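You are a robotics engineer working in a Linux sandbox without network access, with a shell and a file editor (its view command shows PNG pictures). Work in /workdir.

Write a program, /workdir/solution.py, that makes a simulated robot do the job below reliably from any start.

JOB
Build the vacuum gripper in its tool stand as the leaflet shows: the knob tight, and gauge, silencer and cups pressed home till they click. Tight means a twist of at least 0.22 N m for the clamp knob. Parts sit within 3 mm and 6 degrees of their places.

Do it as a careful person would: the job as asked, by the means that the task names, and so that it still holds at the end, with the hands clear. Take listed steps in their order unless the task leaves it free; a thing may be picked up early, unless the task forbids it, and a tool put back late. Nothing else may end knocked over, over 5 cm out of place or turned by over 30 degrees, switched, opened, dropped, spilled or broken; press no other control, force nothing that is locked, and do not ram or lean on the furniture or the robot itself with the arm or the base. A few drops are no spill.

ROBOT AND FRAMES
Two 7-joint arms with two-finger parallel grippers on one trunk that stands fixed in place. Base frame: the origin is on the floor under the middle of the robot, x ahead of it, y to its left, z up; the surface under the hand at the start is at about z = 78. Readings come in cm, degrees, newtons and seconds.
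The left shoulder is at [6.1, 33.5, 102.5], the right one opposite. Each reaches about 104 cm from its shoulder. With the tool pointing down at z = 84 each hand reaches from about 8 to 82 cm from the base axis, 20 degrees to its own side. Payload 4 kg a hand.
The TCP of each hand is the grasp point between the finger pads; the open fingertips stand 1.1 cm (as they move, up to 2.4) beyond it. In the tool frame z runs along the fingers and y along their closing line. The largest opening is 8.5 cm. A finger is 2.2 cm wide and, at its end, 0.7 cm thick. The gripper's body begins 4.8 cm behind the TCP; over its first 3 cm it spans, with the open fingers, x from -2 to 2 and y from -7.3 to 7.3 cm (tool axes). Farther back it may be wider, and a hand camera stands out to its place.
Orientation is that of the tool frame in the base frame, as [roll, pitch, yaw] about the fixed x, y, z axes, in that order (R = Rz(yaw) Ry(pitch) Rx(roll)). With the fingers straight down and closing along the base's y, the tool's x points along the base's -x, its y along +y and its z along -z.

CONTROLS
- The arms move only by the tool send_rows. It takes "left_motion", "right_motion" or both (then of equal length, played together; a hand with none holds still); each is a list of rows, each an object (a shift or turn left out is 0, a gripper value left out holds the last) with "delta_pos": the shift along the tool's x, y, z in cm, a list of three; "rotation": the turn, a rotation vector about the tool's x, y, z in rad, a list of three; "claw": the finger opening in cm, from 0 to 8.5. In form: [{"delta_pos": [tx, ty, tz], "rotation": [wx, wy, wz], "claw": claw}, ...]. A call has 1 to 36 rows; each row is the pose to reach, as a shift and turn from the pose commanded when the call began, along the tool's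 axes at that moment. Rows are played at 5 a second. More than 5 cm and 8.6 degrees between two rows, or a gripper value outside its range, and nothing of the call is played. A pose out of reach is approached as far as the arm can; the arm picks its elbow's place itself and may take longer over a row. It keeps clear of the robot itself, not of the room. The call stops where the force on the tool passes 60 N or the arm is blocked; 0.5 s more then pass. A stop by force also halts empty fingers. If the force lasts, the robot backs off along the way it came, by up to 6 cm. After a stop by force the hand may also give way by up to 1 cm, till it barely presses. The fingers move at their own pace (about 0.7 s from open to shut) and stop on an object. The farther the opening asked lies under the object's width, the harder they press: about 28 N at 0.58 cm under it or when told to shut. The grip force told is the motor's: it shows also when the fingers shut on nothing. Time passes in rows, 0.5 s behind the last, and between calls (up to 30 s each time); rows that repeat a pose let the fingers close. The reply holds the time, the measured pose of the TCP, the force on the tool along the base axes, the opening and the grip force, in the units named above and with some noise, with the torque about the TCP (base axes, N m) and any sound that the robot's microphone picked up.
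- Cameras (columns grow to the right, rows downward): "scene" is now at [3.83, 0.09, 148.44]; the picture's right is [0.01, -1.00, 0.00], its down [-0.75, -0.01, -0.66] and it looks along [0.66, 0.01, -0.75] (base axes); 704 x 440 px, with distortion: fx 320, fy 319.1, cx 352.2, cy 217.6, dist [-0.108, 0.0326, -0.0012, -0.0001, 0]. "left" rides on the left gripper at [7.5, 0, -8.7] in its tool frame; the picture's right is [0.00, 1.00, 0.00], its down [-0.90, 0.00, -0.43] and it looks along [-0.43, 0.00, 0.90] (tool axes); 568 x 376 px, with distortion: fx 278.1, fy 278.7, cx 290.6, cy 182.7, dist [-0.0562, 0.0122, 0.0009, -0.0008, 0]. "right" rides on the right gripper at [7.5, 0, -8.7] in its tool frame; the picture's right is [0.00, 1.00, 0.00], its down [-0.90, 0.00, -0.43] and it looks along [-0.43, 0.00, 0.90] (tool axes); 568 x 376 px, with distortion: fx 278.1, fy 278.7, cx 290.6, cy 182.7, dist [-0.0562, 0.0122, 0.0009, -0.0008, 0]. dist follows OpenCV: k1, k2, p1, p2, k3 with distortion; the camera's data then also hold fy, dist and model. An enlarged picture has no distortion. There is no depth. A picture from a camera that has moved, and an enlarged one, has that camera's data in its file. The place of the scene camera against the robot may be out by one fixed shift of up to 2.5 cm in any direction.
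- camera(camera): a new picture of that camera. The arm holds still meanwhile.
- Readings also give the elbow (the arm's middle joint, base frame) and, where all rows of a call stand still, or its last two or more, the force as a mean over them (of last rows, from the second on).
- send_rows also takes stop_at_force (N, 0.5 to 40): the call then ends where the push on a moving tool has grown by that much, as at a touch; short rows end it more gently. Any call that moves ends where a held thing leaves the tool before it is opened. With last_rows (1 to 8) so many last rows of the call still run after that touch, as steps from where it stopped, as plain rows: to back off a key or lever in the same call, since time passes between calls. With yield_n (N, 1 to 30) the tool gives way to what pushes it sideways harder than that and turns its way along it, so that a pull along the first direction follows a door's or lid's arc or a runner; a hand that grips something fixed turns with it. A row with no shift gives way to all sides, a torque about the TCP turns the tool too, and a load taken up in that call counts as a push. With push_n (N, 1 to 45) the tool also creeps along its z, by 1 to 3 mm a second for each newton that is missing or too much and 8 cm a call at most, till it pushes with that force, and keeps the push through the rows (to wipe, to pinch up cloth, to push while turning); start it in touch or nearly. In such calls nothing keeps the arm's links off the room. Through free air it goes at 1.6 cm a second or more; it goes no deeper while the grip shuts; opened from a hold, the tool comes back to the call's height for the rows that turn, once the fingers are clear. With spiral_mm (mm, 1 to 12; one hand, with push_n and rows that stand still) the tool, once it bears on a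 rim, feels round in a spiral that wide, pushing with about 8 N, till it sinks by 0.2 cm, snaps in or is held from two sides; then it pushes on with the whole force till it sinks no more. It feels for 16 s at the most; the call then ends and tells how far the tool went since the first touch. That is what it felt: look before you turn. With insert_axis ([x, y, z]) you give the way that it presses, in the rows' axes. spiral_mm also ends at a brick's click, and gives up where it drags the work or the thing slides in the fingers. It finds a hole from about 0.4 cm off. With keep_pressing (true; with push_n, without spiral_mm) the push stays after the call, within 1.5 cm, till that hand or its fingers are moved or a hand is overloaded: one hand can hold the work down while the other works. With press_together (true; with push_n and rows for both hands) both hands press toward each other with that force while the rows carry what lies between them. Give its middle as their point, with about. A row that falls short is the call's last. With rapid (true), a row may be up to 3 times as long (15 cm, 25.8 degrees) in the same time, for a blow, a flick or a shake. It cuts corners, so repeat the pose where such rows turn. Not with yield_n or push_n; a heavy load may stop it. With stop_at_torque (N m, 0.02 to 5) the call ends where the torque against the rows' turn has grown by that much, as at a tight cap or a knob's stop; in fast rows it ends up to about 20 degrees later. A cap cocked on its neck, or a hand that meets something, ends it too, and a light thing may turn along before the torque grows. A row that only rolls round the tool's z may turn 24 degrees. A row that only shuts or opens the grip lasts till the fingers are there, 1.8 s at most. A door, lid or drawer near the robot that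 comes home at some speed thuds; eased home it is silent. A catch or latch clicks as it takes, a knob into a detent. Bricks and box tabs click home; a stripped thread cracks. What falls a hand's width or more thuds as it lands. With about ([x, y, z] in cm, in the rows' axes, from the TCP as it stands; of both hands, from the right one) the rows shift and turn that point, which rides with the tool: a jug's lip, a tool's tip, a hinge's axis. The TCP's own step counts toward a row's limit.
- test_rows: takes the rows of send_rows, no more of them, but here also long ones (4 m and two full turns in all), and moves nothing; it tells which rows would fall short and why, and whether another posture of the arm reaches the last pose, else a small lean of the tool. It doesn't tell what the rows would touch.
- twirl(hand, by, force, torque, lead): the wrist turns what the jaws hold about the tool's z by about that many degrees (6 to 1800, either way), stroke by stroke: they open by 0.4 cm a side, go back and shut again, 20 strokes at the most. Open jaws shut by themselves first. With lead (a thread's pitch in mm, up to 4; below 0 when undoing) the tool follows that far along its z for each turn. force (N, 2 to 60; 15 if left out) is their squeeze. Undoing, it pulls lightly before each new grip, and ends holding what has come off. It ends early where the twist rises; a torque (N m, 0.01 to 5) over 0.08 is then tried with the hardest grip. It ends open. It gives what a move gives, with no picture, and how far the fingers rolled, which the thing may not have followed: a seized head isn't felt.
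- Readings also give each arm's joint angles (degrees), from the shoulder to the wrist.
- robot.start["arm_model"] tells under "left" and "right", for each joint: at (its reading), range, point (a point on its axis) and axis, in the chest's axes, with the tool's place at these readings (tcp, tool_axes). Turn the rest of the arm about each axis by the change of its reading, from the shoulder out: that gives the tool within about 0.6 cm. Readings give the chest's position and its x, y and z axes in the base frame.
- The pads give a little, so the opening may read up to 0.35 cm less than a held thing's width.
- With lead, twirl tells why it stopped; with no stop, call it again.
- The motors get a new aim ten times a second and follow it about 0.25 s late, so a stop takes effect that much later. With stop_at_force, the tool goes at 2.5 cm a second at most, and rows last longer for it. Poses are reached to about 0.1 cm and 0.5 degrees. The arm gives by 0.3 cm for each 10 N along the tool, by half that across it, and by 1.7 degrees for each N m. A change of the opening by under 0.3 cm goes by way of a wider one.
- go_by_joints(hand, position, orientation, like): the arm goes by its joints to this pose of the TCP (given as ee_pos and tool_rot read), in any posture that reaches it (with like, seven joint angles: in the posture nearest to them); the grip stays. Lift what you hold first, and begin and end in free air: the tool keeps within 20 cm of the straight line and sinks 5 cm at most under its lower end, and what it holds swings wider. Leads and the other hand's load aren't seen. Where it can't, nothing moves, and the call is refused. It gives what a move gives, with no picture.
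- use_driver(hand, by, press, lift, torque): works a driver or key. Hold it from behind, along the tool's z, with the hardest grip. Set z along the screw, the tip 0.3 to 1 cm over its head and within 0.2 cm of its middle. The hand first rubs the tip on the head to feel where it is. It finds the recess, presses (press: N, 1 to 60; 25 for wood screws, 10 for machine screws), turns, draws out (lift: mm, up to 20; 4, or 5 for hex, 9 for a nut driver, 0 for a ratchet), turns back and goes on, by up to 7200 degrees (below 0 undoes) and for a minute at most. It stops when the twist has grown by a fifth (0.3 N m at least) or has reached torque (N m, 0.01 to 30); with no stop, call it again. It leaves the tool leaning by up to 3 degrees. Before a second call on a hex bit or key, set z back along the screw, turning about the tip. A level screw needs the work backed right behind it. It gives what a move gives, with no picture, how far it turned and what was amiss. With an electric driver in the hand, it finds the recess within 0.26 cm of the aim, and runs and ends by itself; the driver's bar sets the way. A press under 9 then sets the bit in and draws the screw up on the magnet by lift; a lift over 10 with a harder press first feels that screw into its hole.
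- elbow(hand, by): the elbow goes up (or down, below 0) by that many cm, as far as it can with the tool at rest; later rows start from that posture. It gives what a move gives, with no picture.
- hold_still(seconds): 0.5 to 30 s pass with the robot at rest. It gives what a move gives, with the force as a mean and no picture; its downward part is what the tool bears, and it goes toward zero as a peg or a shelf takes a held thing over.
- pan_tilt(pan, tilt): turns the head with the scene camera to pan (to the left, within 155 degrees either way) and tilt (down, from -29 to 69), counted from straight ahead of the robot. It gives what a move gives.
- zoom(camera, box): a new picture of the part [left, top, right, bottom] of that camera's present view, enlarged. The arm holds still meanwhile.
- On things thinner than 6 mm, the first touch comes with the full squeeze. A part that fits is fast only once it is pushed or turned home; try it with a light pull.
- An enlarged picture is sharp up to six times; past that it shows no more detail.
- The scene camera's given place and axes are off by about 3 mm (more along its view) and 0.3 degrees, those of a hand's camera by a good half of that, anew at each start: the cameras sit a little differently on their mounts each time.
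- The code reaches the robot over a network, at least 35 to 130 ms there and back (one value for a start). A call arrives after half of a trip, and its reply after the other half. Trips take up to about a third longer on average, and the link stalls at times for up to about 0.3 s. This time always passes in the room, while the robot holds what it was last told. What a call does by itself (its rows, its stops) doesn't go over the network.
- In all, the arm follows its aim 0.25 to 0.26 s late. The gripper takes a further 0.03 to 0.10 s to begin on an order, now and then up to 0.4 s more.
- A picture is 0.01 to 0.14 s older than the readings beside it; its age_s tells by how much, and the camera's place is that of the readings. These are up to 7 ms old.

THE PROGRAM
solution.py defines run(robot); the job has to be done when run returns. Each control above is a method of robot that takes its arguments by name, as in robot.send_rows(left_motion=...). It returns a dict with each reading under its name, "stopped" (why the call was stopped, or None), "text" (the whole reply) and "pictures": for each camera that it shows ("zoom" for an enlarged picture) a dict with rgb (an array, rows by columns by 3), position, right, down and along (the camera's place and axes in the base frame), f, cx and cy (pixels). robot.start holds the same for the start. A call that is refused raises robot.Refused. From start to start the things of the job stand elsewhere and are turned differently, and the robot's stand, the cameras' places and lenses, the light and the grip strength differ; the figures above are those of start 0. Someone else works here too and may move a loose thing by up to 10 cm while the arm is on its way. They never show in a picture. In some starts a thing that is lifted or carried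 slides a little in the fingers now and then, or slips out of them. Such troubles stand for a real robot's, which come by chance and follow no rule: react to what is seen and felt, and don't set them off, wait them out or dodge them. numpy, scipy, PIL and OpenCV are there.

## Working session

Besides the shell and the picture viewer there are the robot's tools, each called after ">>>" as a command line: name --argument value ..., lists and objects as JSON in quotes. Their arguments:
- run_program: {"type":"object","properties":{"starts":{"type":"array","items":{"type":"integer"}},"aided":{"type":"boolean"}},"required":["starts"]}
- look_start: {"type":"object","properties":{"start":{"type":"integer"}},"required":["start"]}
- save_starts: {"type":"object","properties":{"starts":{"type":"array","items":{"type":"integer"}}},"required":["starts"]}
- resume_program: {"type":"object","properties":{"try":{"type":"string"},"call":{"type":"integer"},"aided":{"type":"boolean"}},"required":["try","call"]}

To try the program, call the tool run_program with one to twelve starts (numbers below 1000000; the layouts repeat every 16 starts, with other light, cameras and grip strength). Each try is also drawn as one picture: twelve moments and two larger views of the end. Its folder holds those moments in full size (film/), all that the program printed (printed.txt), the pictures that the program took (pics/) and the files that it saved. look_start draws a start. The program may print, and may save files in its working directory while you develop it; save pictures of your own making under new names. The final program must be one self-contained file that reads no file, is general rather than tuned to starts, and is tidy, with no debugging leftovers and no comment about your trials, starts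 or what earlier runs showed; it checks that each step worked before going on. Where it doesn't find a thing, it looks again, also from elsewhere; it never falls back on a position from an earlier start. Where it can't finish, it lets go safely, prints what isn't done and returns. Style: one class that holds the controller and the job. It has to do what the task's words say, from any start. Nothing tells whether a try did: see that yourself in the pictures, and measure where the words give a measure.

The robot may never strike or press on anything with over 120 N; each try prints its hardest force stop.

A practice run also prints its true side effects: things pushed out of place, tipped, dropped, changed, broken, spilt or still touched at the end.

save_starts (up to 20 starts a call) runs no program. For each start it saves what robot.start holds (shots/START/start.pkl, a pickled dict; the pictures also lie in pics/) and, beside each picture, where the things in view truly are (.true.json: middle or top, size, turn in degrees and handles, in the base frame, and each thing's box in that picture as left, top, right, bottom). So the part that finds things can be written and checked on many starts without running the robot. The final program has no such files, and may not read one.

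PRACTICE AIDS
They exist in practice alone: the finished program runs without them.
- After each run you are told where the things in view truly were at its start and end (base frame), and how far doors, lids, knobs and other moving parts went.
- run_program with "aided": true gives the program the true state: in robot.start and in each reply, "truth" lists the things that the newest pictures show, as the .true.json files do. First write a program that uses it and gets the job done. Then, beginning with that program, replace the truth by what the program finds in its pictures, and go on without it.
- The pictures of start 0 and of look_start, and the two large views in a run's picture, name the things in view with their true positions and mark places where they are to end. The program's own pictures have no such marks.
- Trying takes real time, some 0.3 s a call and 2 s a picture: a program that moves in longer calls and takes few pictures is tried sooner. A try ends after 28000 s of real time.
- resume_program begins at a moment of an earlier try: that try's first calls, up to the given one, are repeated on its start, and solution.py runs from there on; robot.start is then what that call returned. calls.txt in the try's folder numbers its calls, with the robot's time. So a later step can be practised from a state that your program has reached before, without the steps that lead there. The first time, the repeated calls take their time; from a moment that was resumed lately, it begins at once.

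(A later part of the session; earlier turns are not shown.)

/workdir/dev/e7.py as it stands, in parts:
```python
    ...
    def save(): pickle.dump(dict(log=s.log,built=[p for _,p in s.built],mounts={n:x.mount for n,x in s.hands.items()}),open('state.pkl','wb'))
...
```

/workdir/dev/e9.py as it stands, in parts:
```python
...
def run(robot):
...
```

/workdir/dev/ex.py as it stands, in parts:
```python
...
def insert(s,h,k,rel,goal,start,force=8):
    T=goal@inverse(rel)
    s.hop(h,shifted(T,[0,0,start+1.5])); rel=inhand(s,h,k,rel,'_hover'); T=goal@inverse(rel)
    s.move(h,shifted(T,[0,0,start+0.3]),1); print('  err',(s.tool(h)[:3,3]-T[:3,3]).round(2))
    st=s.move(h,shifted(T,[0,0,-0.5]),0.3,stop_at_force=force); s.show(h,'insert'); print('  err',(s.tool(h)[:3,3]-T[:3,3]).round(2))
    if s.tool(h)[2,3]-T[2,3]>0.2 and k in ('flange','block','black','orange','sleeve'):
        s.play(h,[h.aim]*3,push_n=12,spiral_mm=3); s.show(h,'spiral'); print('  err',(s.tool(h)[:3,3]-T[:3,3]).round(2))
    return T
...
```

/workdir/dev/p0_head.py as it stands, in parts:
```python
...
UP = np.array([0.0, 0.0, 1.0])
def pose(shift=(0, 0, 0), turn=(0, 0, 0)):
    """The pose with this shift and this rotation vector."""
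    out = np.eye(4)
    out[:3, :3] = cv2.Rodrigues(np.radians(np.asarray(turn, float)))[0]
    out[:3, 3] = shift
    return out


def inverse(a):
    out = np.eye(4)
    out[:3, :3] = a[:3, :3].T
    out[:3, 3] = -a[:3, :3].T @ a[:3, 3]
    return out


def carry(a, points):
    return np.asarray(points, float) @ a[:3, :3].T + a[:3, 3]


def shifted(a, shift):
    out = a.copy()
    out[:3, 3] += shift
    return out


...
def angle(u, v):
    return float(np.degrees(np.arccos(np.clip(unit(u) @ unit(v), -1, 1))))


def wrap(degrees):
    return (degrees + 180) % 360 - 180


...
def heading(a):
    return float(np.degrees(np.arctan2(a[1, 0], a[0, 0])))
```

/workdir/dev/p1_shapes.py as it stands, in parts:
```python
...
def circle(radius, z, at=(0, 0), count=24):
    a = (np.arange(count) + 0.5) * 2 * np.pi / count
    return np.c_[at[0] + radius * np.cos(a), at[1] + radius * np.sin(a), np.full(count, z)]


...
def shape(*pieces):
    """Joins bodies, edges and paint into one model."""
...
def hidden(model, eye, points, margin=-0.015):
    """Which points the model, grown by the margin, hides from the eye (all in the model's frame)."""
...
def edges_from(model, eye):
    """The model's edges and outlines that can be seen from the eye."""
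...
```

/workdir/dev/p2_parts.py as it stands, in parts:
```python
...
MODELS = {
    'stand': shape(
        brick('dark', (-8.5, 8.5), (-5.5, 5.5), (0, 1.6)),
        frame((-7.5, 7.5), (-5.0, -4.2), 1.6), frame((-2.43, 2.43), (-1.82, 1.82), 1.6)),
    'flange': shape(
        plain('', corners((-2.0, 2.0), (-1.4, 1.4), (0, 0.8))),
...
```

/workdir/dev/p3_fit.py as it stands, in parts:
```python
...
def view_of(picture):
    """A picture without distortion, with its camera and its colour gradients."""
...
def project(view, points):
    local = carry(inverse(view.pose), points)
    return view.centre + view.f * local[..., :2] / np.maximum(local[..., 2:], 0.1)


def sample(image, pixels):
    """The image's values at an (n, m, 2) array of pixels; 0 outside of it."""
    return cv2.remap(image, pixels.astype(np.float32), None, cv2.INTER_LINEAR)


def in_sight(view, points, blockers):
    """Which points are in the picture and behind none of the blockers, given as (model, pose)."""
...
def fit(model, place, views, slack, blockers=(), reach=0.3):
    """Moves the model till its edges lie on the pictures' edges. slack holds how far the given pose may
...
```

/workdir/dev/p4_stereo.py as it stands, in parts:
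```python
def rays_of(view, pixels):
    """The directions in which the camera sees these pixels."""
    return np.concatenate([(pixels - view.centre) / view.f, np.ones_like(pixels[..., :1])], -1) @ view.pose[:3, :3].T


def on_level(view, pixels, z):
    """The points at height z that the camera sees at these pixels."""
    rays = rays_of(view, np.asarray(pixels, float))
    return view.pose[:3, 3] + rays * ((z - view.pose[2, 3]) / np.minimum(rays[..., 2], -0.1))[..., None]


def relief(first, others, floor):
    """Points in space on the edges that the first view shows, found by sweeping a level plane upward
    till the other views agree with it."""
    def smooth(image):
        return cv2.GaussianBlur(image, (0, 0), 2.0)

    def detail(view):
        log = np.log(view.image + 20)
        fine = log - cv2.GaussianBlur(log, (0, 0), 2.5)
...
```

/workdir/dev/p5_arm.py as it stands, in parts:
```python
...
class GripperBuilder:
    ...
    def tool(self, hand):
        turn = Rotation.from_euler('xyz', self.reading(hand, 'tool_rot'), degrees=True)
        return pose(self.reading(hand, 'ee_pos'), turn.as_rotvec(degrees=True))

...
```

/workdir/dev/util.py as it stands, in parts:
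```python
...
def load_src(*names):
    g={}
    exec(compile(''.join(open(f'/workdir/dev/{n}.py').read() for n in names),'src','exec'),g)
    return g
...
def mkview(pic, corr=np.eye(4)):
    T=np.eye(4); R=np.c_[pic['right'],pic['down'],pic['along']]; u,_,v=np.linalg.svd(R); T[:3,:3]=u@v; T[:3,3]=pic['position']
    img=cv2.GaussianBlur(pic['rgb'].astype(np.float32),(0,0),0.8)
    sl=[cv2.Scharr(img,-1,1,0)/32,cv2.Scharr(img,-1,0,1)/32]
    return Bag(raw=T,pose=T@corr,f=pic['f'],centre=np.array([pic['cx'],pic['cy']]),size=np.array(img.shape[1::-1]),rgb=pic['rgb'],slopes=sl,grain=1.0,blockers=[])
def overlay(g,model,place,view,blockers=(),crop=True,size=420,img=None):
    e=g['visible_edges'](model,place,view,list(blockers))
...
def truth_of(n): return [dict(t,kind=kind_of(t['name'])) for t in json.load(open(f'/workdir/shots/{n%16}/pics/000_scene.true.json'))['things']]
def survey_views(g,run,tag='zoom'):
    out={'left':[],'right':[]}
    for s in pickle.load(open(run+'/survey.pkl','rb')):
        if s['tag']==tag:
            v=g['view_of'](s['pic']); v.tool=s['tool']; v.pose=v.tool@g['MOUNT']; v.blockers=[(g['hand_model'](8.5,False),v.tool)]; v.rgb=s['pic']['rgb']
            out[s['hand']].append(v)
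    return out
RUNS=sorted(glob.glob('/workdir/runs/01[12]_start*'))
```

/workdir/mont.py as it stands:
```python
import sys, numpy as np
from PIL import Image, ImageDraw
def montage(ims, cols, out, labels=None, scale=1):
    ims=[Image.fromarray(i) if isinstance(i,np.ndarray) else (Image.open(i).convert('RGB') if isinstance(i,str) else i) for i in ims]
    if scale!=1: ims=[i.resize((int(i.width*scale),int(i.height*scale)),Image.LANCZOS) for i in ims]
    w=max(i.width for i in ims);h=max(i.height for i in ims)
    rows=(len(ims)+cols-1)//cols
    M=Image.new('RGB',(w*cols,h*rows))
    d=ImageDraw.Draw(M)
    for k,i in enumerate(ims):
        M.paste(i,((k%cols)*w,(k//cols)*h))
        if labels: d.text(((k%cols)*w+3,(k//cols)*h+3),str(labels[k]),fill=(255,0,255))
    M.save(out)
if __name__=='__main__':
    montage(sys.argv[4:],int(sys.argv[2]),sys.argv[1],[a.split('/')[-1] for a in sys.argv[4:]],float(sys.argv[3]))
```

```bash
cd /workdir/dev; cat > p4b_find.py <<'E'
# Ranges of hue, saturation and brightness, for a picture in which the table looks like TABLE_COLOUR.
TABLE_COLOUR = np.array([1.17, 1.0, 0.8])
TINTS = {'dark': ((-60, 0, 0), (300, 0.24, 135)), 'blue': ((190, 0.3, 40), (235, 1, 400)),
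         'orange': ((11, 0.45, 90), (28, 1, 400)), 'red': ((-15, 0.3, 60), (12, 1, 400)),
         'green': ((118, 0.25, 40), (170, 1, 400)), 'brass': ((27, 0.43, 50), (58, 1, 400)),
         'white': ((-60, 0, 120), (300, 0.2, 400)), 'steel': ((-60, 0, 90), (300, 0.2, 400))}
GRID, LEVELS = 1 / 7, np.arange(0.5, 4.6, 0.5)


def tint(view, colour):
    """1 where the view has this colour, else 0."""
    if colour not in view.tints:
        hsv = cv2.cvtColor(view.image * view.balance, cv2.COLOR_RGB2HSV)
        hsv[..., 0] = (hsv[..., 0] + 60) % 360 - 60
        view.tints[colour] = (cv2.inRange(hsv, *np.array(TINTS[colour], float)) > 0).astype(np.float32)
    return view.tints[colour]


def colour_share(model, place, views):
    """The share of the model's visible surface that has its colour in the views."""
    hits = [np.zeros(1)]
    for view in views:
        points = carry(place, model.spots)
        seen = in_sight(view, points, []) & ~hidden(model, carry(inverse(place), view.pose[:3, 3]), model.spots)
        for colour in set(model.colours[seen]):
            hits.append(sample(tint(view, colour), project(view, points[seen & (model.colours == colour)])[None])[0])
    return float(np.concatenate(hits).mean())


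def from_above(chart, view, image, z):
    """The view's image of the plane at height z, drawn on the chart's grid."""
    pixels = np.array([[0, 0], [1, 0], [1, 0.5], [0, 0.5]]) * view.size
    cells = (on_level(view, pixels, z)[:, :2] - chart.origin) / GRID
    return cv2.warpPerspective(image, cv2.getPerspectiveTransform(*np.float32([pixels, cells])), chart.size)


def chart_of(views, points, floor):
    """A map of the table around the raised points. For each of several heights it holds how the edges
    run that the views show there, as cosine and sine of the doubled angle."""
    origin = points[:, :2].min(0) - 14
    size = tuple(((points[:, :2].max(0) + 14 - origin) / GRID).astype(int))
    chart = Bag(origin=origin, size=size, views=views, floor=floor, lines=[])
    empty = np.ones(size[::-1], np.uint8)
    empty[tuple(((points[:, :2] - origin) / GRID).astype(int).T[::-1])] = 0
    chart.away = cv2.distanceTransform(empty, cv2.DIST_L2, 3) * GRID
    for z in floor + LEVELS:
        total, count = 0, 0.3
        for view in views:
            image, free = from_above(chart, view, view.image, z), from_above(chart, view, view.free, z) > 0.99
            dx, dy = cv2.Scharr(image, -1, 1, 0) / 32, cv2.Scharr(image, -1, 0, 1) / 32
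            xx, yy, xy = [cv2.transform(p, np.ones((1, 3))) for p in (dx * dx, dy * dy, dx * dy)]
            total += np.dstack([xx - yy, 2 * xy]) * (free / (xx + yy + (4 + view.grain) ** 2))[..., None]
            count += free.astype(np.float32)[..., None]
        chart.lines.append(cv2.GaussianBlur(total / count, (0, 0), 0.7))
    chart.lines = np.array(chart.lines).reshape(-1, 2)
    return chart


def resting(model, turn):
    """The model's pose when, turned like this, it lies on the plane z = 0 with its middle over the origin."""
    place = pose(turn=turn)
    return shifted(place, -np.r_[carry(place, model.middle)[:2], carry(place, model.corners)[:, 2].min()])


def spread(items, count, weights=None):
    """So many of the items, evenly picked."""
    sums = np.cumsum(np.ones(len(items)) if weights is None else weights)
    return items[np.searchsorted(sums, (np.arange(count) + 0.5) * sums[-1] / count)]


def proposals(chart, part, rest, yaws):
    """Where on the chart the part might lie in this resting pose, as (merit, pose), the best first."""
    model, (width, height) = part.model, chart.size
    eye = carry(inverse(rest), 100 * UP)
    edges = edges_from(model, eye)
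    along = edges[:, 3:6] @ rest[:3, :3].T
    along = spread(np.c_[carry(rest, edges[:, :3]), along], 90, edges[:, 6] * np.hypot(*along[:, :2].T))
    level = np.abs(along[:, 2:3] + 0.2 - LEVELS).argmin(1) * width * height
    spots = spread(carry(rest, model.spots[(model.colours == part.colour) & ~hidden(model, eye, model.spots)]), 20)
    z = chart.floor + 0.2 + spots[:, 2].mean()
    colour = sum(from_above(chart, v, tint(v, part.colour) * v.free, z) for v in chart.views)
    colour /= sum(from_above(chart, v, v.free, z) for v in chart.views) + 0.1
    gate = (cv2.GaussianBlur(colour, (0, 0), 0.8 / GRID) > 0.15) & (chart.away < 0.3 * model.radius + 1.2)
    if model.radius > 5:
        gate[1::2] = gate[:, 1::2] = False
    cells, merits, turns = np.flatnonzero(gate), np.zeros(width * height), np.zeros(width * height)
    for yaw in yaws:
        turn = pose(turn=(0, 0, yaw))
        steps = [np.rint(carry(turn, p)[:, :2] / GRID).astype(int) @ [1, width] for p in (along[:, :3], spots)]
        share = colour.ravel()[cells[:, None] + steps[1]].mean(1)
        kept, share = cells[share > 0.25], share[share > 0.25]
        doubled = 2 * (np.arctan2(along[:, 4], along[:, 3]) + np.radians(yaw))
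        wanted = -np.c_[np.cos(doubled), np.sin(doubled)].astype(np.float32) / len(doubled)
        merit = np.tensordot(chart.lines[kept[:, None] + steps[0] + level], wanted) * np.minimum(0.4 + share, 1)
        better = merit > merits[kept]
        merits[kept[better]], turns[kept[better]] = merit[better], yaw
    peaks = np.flatnonzero((merits > 0.12) & (merits == cv2.dilate(merits.reshape(height, -1), np.ones((13, 13))).ravel()))
    return [(merits[i], pose((*(chart.origin + GRID * np.array([i % width, i // width])), chart.floor + 0.2),
                             (0, 0, turns[i])) @ rest) for i in peaks[np.argsort(-merits[peaks])]]


E
python3 - <<'E'
s=open('p3_fit.py').read()
s=s.replace("""blockers=[])
""","""blockers=[], tints={})
""")
open('p3_fit.py','w').write(s)
s=open('p4_stereo.py').read()
s=s.replace("def relief(",'''def free_pixels(view):
    """1 where the view shows no part of the hand and is not at its border, else 0."""
    coarse = np.stack(np.meshgrid(*[np.arange(0, s, 4.0) for s in view.size]), -1)
    (model, tool), = view.blockers
    eye = carry(inverse(tool), view.pose[:3, 3])
    covered = hidden(model, eye, eye + 30 * rays_of(view, coarse.reshape(-1, 2)) @ tool[:3, :3], 0.3)
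    free = cv2.resize(1 - covered.reshape(coarse.shape[:2]).astype(np.float32), tuple(view.size)) > 0.99
    return cv2.erode(free.astype(np.float32), np.ones((5, 5)), borderValue=0)


def relief(''')
open('p4_stereo.py','w').write(s)
E
cat > t8.py <<'E'
from util import *
import time
g=load_src('p0_head','p1_shapes','p2_parts','p3_fit','p4_stereo','p4b_find'); globals().update(g)
def prep(run):
    V=survey_views(g,run); out={}
    for h,vs in V.items():
        tab=np.median(vs[0].image[:150].reshape(-1,3),0)
        for v in vs: v.balance=np.float32(TABLE_COLOUR*tab[1]/tab); v.free=free_pixels(v)
        f=f'/tmp/relief_{os.path.basename(run)}_{h}.npy'
        if not os.path.exists(f):
            t=time.time(); P=np.vstack([relief(vs[i],[vs[j] for j in o],78) for i,o in ((0,(1,2)),(1,(0,2)),(2,(1,3)),(3,(1,2)))]); np.save(f,P); print('relief',time.time()-t,len(P))
        out[h]=(vs,np.load(f))
    return out
def topview(P,k=9):
    im=np.full((75*k,120*k,3),30,np.uint8)
    for p in P[np.argsort(P[:,2])]:
        h=p[2]-78
        c=(70,70,70) if h<0.25 else (40,90,200) if h<0.7 else (0,255,0) if h<1.6 else (255,255,0) if h<5 else (255,120,0) if h<12 else (255,0,255)
        cv2.circle(im,(int((60-p[1])*k),int((105-p[0])*k)),0 if h<0.7 else 1,c,-1)
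    return im
if __name__=='__main__':
    montage([topview(np.vstack([p for _,p in prep(r).values()])) for r in (RUNS[0],RUNS[-1])],1,'/tmp/m.png')
E
python3 t8.py
```

```text
relief 12.686580896377563 77028
relief 12.559286832809448 70336
relief 12.185173273086548 93792
relief 11.032928705215454 86640
```

View /tmp/m.png

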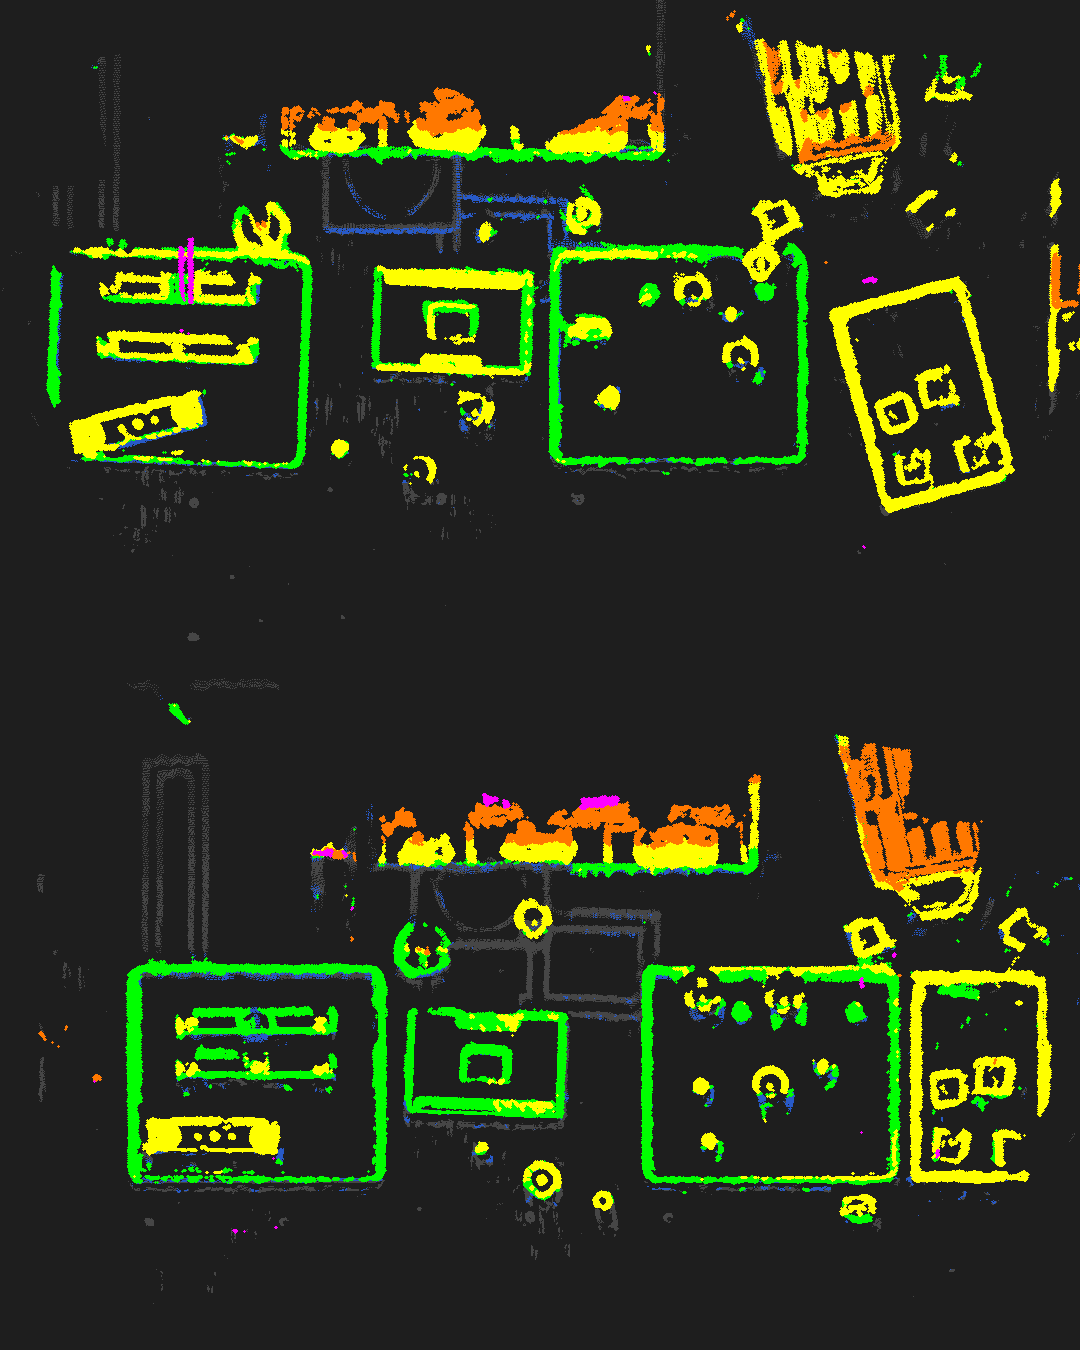

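```bash
cd /workdir/dev; cat > p2b_table.py <<'E'
def part(name, colour, count=1, tips=(0,), alike=None):
    return Bag(name=name, colour=colour, count=count, tips=tips, alike=alike)


PARTS = {
    'stand': part('tool stand', 'dark', alike=2),
    'flange': part('tool flange', 'steel', tips=(0, 115), alike=2),
    'block': part('ejector block', 'blue', alike=2),
    'black': part('black cross arm', 'dark', alike=2),
    'orange': part('orange cross arm', 'orange', alike=2),
    'knob': part('clamp knob', 'red', tips=(0, 180, 90)),
    'gauge': part('vacuum gauge', 'white', tips=(0, 65, 180)),
    'silencer': part('silencer', 'brass', tips=(0, 90)),
    'sleeve': part('spacer sleeve', 'brass', 4, tips=(0, 90)),
    'cup': part('suction cup', 'green', 4, tips=(0, 180, 76)),
}
for k, p in PARTS.items(): p.model = MODELS[k]; p.kind = k
E
cat > t9.py <<'E'
from t8 import *
import t8
g=load_src('p0_head','p1_shapes','p2_parts','p2b_table','p3_fit','p4_stereo','p4b_find'); globals().update(g)
def cands(run,show=True):
    n=int(run.split('start')[1]); T=truth_of(n); out=[]; tt=[0,0,0]
    for h,(vs,P) in prep(run).items():
        P=P[(P[:,2]>78.7)&(P[:,2]<85)&(P[:,0]<95)&(abs(P[:,1])<60)]
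        t=time.time(); chart=chart_of(vs,P,78); tt[0]+=time.time()-t
        for k,p in PARTS.items():
            for tip in p.tips:
                t=time.time()
                if tip in (0,180): yaws=[0] if not p.alike else range(0,360 if k=='stand' else 180,3 if k!='flange' else 10)
                else: yaws=range(0,360,12)
                pr=proposals(chart,p,resting(p.model,(0,tip,0)),yaws); tt[1]+=time.time()-t; t=time.time()
                for m,P0 in pr[:p.count+2]:
                    Q,sc=fit(p.model,P0,vs,[.5,.5,.2,1,1,3] if tip in(0,180) else [.5,.5,.5,8,8,8],reach=0.3); cs=colour_share(p.model,Q,vs)
                    c=carry(Q,p.model.middle); d,tr=min(((np.linalg.norm(c[:2]-x['centre'][:2]),x) for x in T),key=lambda a:a[0])
                    good=tr['kind']==k and d<0.8 and abs(tr['tilt']-tip)<20
                    out.append(dict(n=n,h=h,k=k,tip=tip,m=m,sc=sc,cs=cs,c=c,good=good,near=tr['kind'] if d<3 else '',d=d,dz=Q[2,3]-tr['foot_top_z'][0],dyaw=wrap(heading(Q)-tr['yaw']),id=id(tr),Q=Q))
                tt[2]+=time.time()-t
    miss=[(t['kind'],t['centre']) for t in T if not any(o['good'] and o['id']==id(t) for o in out)]
    print(n,np.round(tt,1),'missed',miss,flush=True)
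    return out
if __name__=='__main__':
    from multiprocessing import Pool
    cv2.setNumThreads(1)
    with Pool(2) as p: O=sum(p.map(cands,RUNS,1),[])
    pickle.dump(O,open('/tmp/cands.pkl','wb'))
E
OMP_NUM_THREADS=1 OPENBLAS_NUM_THREADS=1 timeout 570 python3 t9.py | grep -v relief
```

```text
25 [ 3.1 42.1 15. ] missed []
32 [ 2.8 33.8 13.4] missed []
33 [ 3.2 33.7 11. ] missed []
34 [ 2.8 29.3 13.8] missed []
35 [ 3.3 40.6 13.4] missed []
39 [ 2.5 36.  13. ] missed []
38 [ 2.8 33.8 14.3] missed []
42 [ 2.8 31.7 12.6] missed []
44 [ 2.8 36.5 14.1] missed []multiprocessing.pool.RemoteTraceback: 
"""
Traceback (most recent call last):
  File "/workdir/dev/t9.py", line 14, in cands
    pr=proposals(chart,p,resting(p.model,(0,tip,0)),yaws); tt[1]+=time.time()-t; t=time.time()
  File "src", line 565, in proposals
IndexError: index 365654 is out of bounds for axis 0 with size 365376
"""

The above exception was the direct cause of the following exception:

Traceback (most recent call last):
  File "/workdir/dev/t9.py", line 27, in <module>
    with Pool(2) as p: O=sum(p.map(cands,RUNS,1),[])
                             ~~~~~^^^^^^^^^^^^^^
IndexError: index 365654 is out of bounds for axis 0 with size 365376
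```

```bash
cd /workdir/dev; sed -i 's/min(0) - 14/min(0) - 16/; s/max(0) + 14/max(0) + 16/' p4b_find.py
sed -i 's/t=time.time()$/t=time.time()/; s/tt\[1\]+=time.time()-t; t=time.time()/tt[1]+=time.time()-t; TT[k,tip]=round(TT.get((k,tip),0)+time.time()-t,1); t=time.time()/; s/out=\[\]; tt=\[0,0,0\]/out=[]; tt=[0,0,0]; TT={}/; s/miss,flush=True/miss,TT if n==45 else "",flush=True/' t9.py
OMP_NUM_THREADS=1 OPENBLAS_NUM_THREADS=1 timeout 570 python3 t9.py | grep -v relief
cat > t10.py <<'E'
import pickle,numpy as np
O=pickle.load(open('/tmp/cands.pkl','rb'))
for k,tip in sorted({(o['k'],o['tip']) for o in O}):
    G={}
    for o in O:
        if o['k']==k and o['tip']==tip and o['good']:
            key=(o['n'],o['id'])
            if key not in G or o['sc']>G[key]['sc']: G[key]=o
    G=list(G.values())
    s=f'{k} {tip}: '
    if G: s+=f"n{len(G)} "+' '.join(f"{f} {np.percentile([o[f] for o in G],[0,50]).round(2)}" for f in ('m','sc','cs'))+f" d {max(o['d'] for o in G):.2f} dz {np.percentile([o['dz'] for o in G],[0,100]).round(2)}"
    B=sorted([o for o in O if o['k']==k and o['tip']==tip and not o['good'] and not o['near']],key=lambda o:-o['sc']*min(o['cs']+.4,1))[:3]
    N=sorted([o for o in O if o['k']==k and o['tip']==tip and not o['good'] and o['near']],key=lambda o:-o['sc']*min(o['cs']+.4,1))[:3]
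    print(s); print('      far:',[f"{o['m']:.2f}/{o['sc']:.2f}/{o['cs']:.2f}@{o['n']}" for o in B],'near:',[f"{o['near']} {o['m']:.2f}/{o['sc']:.2f}/{o['cs']:.2f}" for o in N])
E
python3 t10.py
```

```text
31 [ 3.1 34.3 12.2] missed [] 
25 [ 3.4 36.5 13.2] missed [] 
32 [ 2.7 30.5 11.9] missed [] 
33 [ 3.1 31.1 11.1] missed [] 
34 [ 2.7 31.6 13.3] missed [] 
35 [ 3.3 31.1 11.8] missed [] 
36 [ 2.6 27.7 12. ] missed [] 
37 [ 3.5 35.2 14.5] missed [] 
38 [ 2.7 27.  12.5] missed [] 
39 [ 2.7 34.8 13.3] missed [] 
42 [ 2.6 28.1 12.1] missed [] 
44 [ 2.6 30.4 12.2] missed [] 
45 [ 2.9 29.  11.4] missed [] {('stand', 0): 3.2, ('flange', 0): 4.8, ('flange', 115): 8.0, ('block', 0): 0.3, ('black', 0): 1.8, ('orange', 0): 0.2, ('knob', 0): 0.2, ('knob', 180): 0.2, ('knob', 90): 0.3, ('gauge', 0): 0.4, ('gauge', 65): 5.5, ('gauge', 180): 0.3, ('silencer', 0): 0.2, ('silencer', 90): 1.4, ('sleeve', 0): 0.2, ('sleeve', 90): 1.3, ('cup', 0): 0.2, ('cup', 180): 0.2, ('cup', 76): 0.4}
black 0: n13 m [0.42 0.46] sc [0.74 0.83] cs [0.55 0.67] d 0.56 dz [-0.42  0.23]
      far: ['0.22/0.48/0.42@31', '0.18/0.34/0.78@45', '0.19/0.33/0.71@44'] near: ['black 0.28/0.55/0.64', 'black 0.22/0.49/0.76', 'black 0.28/0.50/0.59']
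block 0: n13 m [0.58 0.69] sc [0.87 0.94] cs [0.56 0.62] d 0.48 dz [-0.6   0.18]
      far: ['0.28/0.44/0.55@31', '0.28/0.39/0.44@33', '0.23/0.34/0.46@37'] near: ['block 0.28/0.49/0.70', 'block 0.28/0.45/0.56', 'block 0.27/0.42/0.59']
cup 0: n52 m [0.57 0.76] sc [0.65 0.82] cs [0.72 0.89] d 0.64 dz [-0.36  0.43]
      far: ['0.14/0.35/0.20@34', '0.15/0.34/0.17@33', '0.16/0.32/0.17@31'] near: ['cup 0.29/0.30/0.33', 'cup 0.28/0.33/0.22', 'cup 0.26/0.24/0.36']
cup 76: 
      far: ['0.18/0.28/0.17@34', '0.19/0.25/0.19@31', '0.20/0.24/0.20@45'] near: ['cup 0.40/0.71/0.76', 'cup 0.41/0.70/0.71', 'cup 0.32/0.68/0.75']
cup 180: 
      far: ['0.13/0.30/0.22@34', '0.14/0.26/0.19@33', '0.13/0.26/0.18@31'] near: ['cup 0.33/0.43/0.77', 'cup 0.36/0.42/0.81', 'cup 0.31/0.41/0.79']
flange 0: n13 m [0.44 0.55] sc [0.54 0.72] cs [0.84 0.92] d 0.44 dz [-0.62  0.45]
      far: ['0.28/0.25/0.60@42', '0.29/0.23/0.90@25', '0.35/0.23/0.94@45'] near: ['sleeve 0.26/0.24/0.79', 'sleeve 0.33/0.22/0.87', 'cup 0.31/0.22/0.58']
flange 115: 
      far: ['0.30/0.44/0.78@35', '0.35/0.43/0.65@34', '0.35/0.43/0.59@37'] near: ['flange 0.35/0.52/0.72', 'flange 0.32/0.49/0.65', 'flange 0.30/0.51/0.54']
gauge 0: n12 m [0.73 0.77] sc [0.83 0.86] cs [0.87 0.92] d 0.39 dz [-0.3   0.07]
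      far: ['0.31/0.35/0.82@33', '0.41/0.33/0.63@31', '0.39/0.33/0.71@33'] near: ['gauge 0.45/0.44/0.68', 'cup 0.51/0.53/0.19', 'flange 0.34/0.28/0.88']
gauge 65: n1 m [0.57 0.57] sc [0.86 0.86] cs [0.79 0.79] d 0.04 dz [1.82 1.82]
      far: ['0.33/0.52/0.69@34', '0.36/0.51/0.63@44', '0.33/0.48/0.60@32'] near: ['gauge 0.41/0.53/0.70', 'sleeve 0.31/0.52/0.74', 'gauge 0.37/0.49/0.92']
gauge 180: 
      far: ['0.33/0.33/0.65@33', '0.28/0.36/0.39@45', '0.41/0.40/0.30@38'] near: ['flange 0.31/0.45/0.64', 'flange 0.27/0.45/0.69', 'gauge 0.47/0.47/0.56']
knob 0: n13 m [0.7  0.74] sc [0.9  0.96] cs [0.82 0.88] d 0.47 dz [-0.19  0.18]
      far: ['0.25/0.32/0.52@31', '0.27/0.26/0.56@45', '0.13/0.25/0.54@42'] near: ['knob 0.33/0.19/0.40']
knob 90: 
      far: ['0.27/0.39/0.38@33', '0.22/0.36/0.46@39', '0.23/0.51/0.15@36'] near: ['knob 0.21/0.66/0.93', 'knob 0.23/0.62/0.79', 'knob 0.19/0.62/0.88']
knob 180: 
      far: ['0.14/0.24/0.37@31', '0.20/0.19/0.57@44', '0.15/0.19/0.57@34'] near: ['knob 0.63/0.72/0.90', 'knob 0.62/0.71/0.91', 'knob 0.59/0.71/0.86']
orange 0: n13 m [0.45 0.52] sc [0.77 0.81] cs [0.54 0.76] d 0.48 dz [-0.62  0.19]
      far: ['0.30/0.43/0.59@35', '0.28/0.43/0.56@44', '0.28/0.40/0.60@25'] near: ['orange 0.39/0.58/0.69', 'orange 0.36/0.57/0.74', 'orange 0.36/0.54/0.63']
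silencer 0: n12 m [0.52 0.6 ] sc [0.75 0.85] cs [0.47 0.72] d 0.44 dz [-0.14  0.15]
      far: ['0.33/0.29/0.96@25', '0.21/0.28/0.70@35', '0.22/0.28/0.70@37'] near: ['sleeve 0.53/0.46/0.59', 'sleeve 0.48/0.48/0.45', 'sleeve 0.54/0.42/0.54']
silencer 90: n1 m [0.4 0.4] sc [0.79 0.79] cs [0.65 0.65] d 0.25 dz [0.87 0.87]
      far: ['0.32/0.40/0.55@34', '0.27/0.43/0.44@45', '0.33/0.36/0.55@34'] near: ['silencer 0.34/0.72/0.89', 'silencer 0.33/0.60/0.66', 'silencer 0.36/0.58/0.76']
sleeve 0: n52 m [0.47 0.7 ] sc [0.76 0.94] cs [0.32 0.59] d 0.53 dz [-0.34  0.28]
      far: ['0.20/0.36/0.90@31', '0.19/0.35/0.85@37', '0.16/0.35/0.87@37'] near: ['silencer 0.46/0.55/0.92', 'silencer 0.45/0.50/0.95', 'silencer 0.45/0.48/0.94']
sleeve 90: 
      far: ['0.25/0.51/0.92@31', '0.27/0.49/0.73@42', '0.26/0.47/0.79@36'] near: ['sleeve 0.54/0.68/0.62', 'sleeve 0.53/0.66/0.75', 'sleeve 0.51/0.65/0.72']
stand 0: n13 m [0.63 0.73] sc [0.52 0.82] cs [0.67 0.81] d 0.46 dz [-0.35  0.33]
      far: ['0.46/0.59/0.66@45', '0.37/0.54/0.60@37', '0.34/0.52/0.68@33'] near: ['stand 0.43/0.63/0.67', 'stand 0.60/0.62/0.75', 'stand 0.55/0.61/0.76']
```

```bash
cd /workdir/dev
python3 - <<'E'
import pickle,numpy as np
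O=pickle.load(open('/tmp/cands.pkl','rb'))
for k in ('flange','stand','block','black'):
    print(k,[(o['n'],round(o['dyaw']),round(o['m'],2),round(o['sc'],2)) for o in O if o['k']==k and o['good']])
E
python3 - <<'E'
import pickle,sys
sys.path.insert(0,'/workdir/dev')
from util import *
g=load_src('p0_head','p1_shapes','p2_parts','p3_fit','p4_stereo'); globals().update(g)
S=pickle.load(open('/workdir/runs/004_start6/shots.pkl','rb'))
ims=[]
for s in S:
    if 'gauge' in s['name']:
        v=view_of(s['pic']); t=[t for t in truth_of(6) if t['kind']=='gauge'][0]
        P,sc=fit(MODELS['gauge'],pose((*t['centre'][:2],78.4),(0,0,t['yaw'])),[v],[.3,.3,.1,.1,.1,1e-3])
        xs=np.linspace(-1.7,1.7,300); G=np.stack(np.meshgrid(xs,-xs),-1); pts=carry(P,np.dstack([G,np.full((300,300),3.97)]))
        ims.append(sample(v.image,project(v,pts)).astype(np.uint8)); print(s['name'],sc)
    if 'leaf' in s['name']: ims.append(s['pic']['rgb'])
montage(ims[:4],4,'/tmp/m.png'); print([s['name'] for s in S])
E
```

```text
flange [(25, 119, np.float64(0.44), np.float64(0.54)), (31, 180, np.float64(0.59), np.float64(0.77)), (32, 179, np.float64(0.51), np.float64(0.69)), (32, 148, np.float64(0.39), np.float64(0.51)), (33, 180, np.float64(0.48), np.float64(0.71)), (33, -126, np.float64(0.39), np.float64(0.57)), (34, -180, np.float64(0.59), np.float64(0.76)), (34, -180, np.float64(0.46), np.float64(0.74)), (35, -178, np.float64(0.54), np.float64(0.68)), (36, 129, np.float64(0.56), np.float64(0.62)), (36, 49, np.float64(0.33), np.float64(0.55)), (37, -1, np.float64(0.46), np.float64(0.72)), (37, -1, np.float64(0.55), np.float64(0.77)), (38, 180, np.float64(0.53), np.float64(0.76)), (38, 175, np.float64(0.51), np.float64(0.7)), (39, 49, np.float64(0.57), np.float64(0.62)), (39, 99, np.float64(0.47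), np.float64(0.47)), (42, 2, np.float64(0.63), np.float64(0.8)), (44, 179, np.float64(0.59), np.float64(0.78)), (45, -1, np.float64(0.51), np.float64(0.72)), (45, 78, np.float64(0.35), np.float64(0.65))]
stand [(25, 0, np.float64(0.75), np.float64(0.91)), (31, 0, np.float64(0.65), np.float64(0.52)), (31, 2, np.float64(0.7), np.float64(0.49)), (32, 0, np.float64(0.74), np.float64(0.8)), (32, 0, np.float64(0.74), np.float64(0.73)), (33, -1, np.float64(0.72), np.float64(0.73)), (33, 1, np.float64(0.7), np.float64(0.8)), (34, 0, np.float64(0.71), np.float64(0.82)), (35, 0, np.float64(0.74), np.float64(0.78)), (35, 0, np.float64(0.73), np.float64(0.77)), (36, 0, np.float64(0.74), np.float64(0.83)), (36, 0, np.float64(0.76), np.float64(0.8)), (37, 0, np.float64(0.73), np.float64(0.65)), (37, 0, np.float64(0.7), np.float64(0.82)), (38, 0, np.float64(0.71), np.float64(0.75)), (38, 0, np.float64(0.63), np.float64(0.78)), (39, 0, np.float64(0.75), np.float64(0.78)), (39, 0, np.float64(0.69), np.float64(0.61)), (42, 0, np.float64(0.76), np.float64(0.92)), (42, 1, np.float64(0.67), np.float64(0.62)), (44, 0, np.float64(0.73), np.float64(0.87)), (44, -1, np.float64(0.54), np.float64(0.82)), (45, 0, np.float64(0.72), np.float64(0.82)), (45, -1, np.float64(0.55), np.float64(0.57))]
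block [(25, 0, np.float64(0.68), np.float64(0.93)), (31, -180, np.float64(0.73), np.float64(0.96)), (32, -180, np.float64(0.74), np.float64(0.94)), (33, 179, np.float64(0.62), np.float64(0.96)), (34, 180, np.float64(0.72), np.float64(0.92)), (35, 180, np.float64(0.71), np.float64(0.94)), (36, 180, np.float64(0.73), np.float64(0.95)), (37, 0, np.float64(0.77), np.float64(0.95)), (38, 0, np.float64(0.68), np.float64(0.87)), (39, 179, np.float64(0.58), np.float64(0.97)), (42, 180, np.float64(0.69), np.float64(0.96)), (44, 180, np.float64(0.69), np.float64(0.92)), (45, -180, np.float64(0.69), np.float64(0.94))]
black [(25, 180, np.float64(0.45), np.float64(0.82)), (31, -180, np.float64(0.41), np.float64(0.81)), (31, -180, np.float64(0.44), np.float64(0.84)), (32, -180, np.float64(0.46), np.float64(0.86)), (33, 179, np.float64(0.45), np.float64(0.82)), (34, -179, np.float64(0.47), np.float64(0.74)), (35, 180, np.float64(0.46), np.float64(0.79)), (36, 0, np.float64(0.39), np.float64(0.84)), (36, 0, np.float64(0.46), np.float64(0.86)), (37, 179, np.float64(0.42), np.float64(0.83)), (37, 180, np.float64(0.39), np.float64(0.82)), (38, 0, np.float64(0.46), np.float64(0.83)), (39, 179, np.float64(0.51), np.float64(0.83)), (42, 180, np.float64(0.5), np.float64(0.84)), (44, 0, np.float64(0.48), np.float64(0.74)), (45, 180, np.float64(0.5), np.float64(0.83))]
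gauge_side 0.8230151642814633
gauge_mid 0.5928895383688868
gauge_top 0.9793923829391604
['sleeve_side', 'sleeve_mid', 'sleeve_top', 'silencer_side', 'silencer_mid', 'silencer_top', 'cup_side', 'cup_mid', 'cup_top', 'gauge_side', 'gauge_mid', 'gauge_top', 'flange_side', 'flange_side', 'flange_mid', 'flange_mid', 'flange_top', 'flange_top', 'stand_side', 'stand_side', 'stand_mid', 'stand_mid', 'stand_top', 'stand_top', 'knob_side', 'knob_side', 'knob_mid', 'knob_mid', 'block_side', 'block_side', 'block_mid', 'block_mid', 'block_top', 'block_top']
```

View /tmp/m.png

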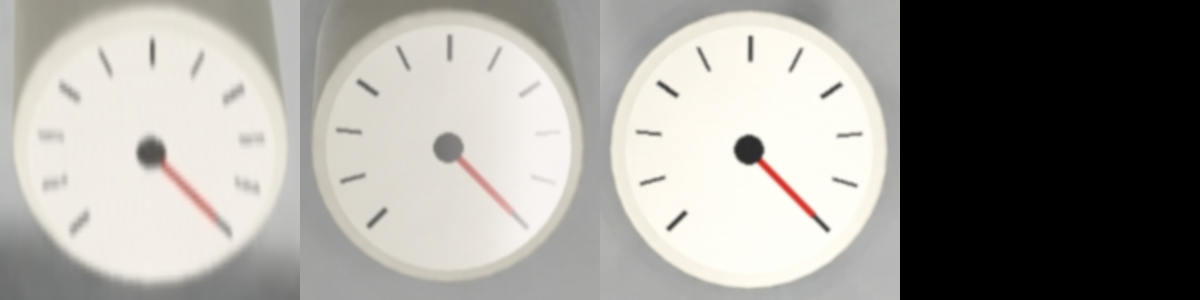

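```bash
cd /workdir; ls; ls dev; wc -l dev/p*.py
```

```text
dev
mont.py
pics
runs
shots
solution.py
start0
base0.py
e1.py
e2.py
e3.py
e4.py
e5.py
e6.py
e7.py
e8.py
e9.py
ex.py
p0_head.py
p1_shapes.py
p2_parts.py
p2b_table.py
p3_fit.py
p4_stereo.py
p4b_find.py
p5_arm.py
t1.py
t10.py
t2.py
t3.py
t4.py
t5.py
t6.py
t7.py
t8.py
t9.py
util.py
   70 dev/p0_head.py
  127 dev/p1_shapes.py
   79 dev/p2_parts.py
   17 dev/p2b_table.py
  125 dev/p3_fit.py
   57 dev/p4_stereo.py
  101 dev/p4b_find.py
  248 dev/p5_arm.py
  824 total
```

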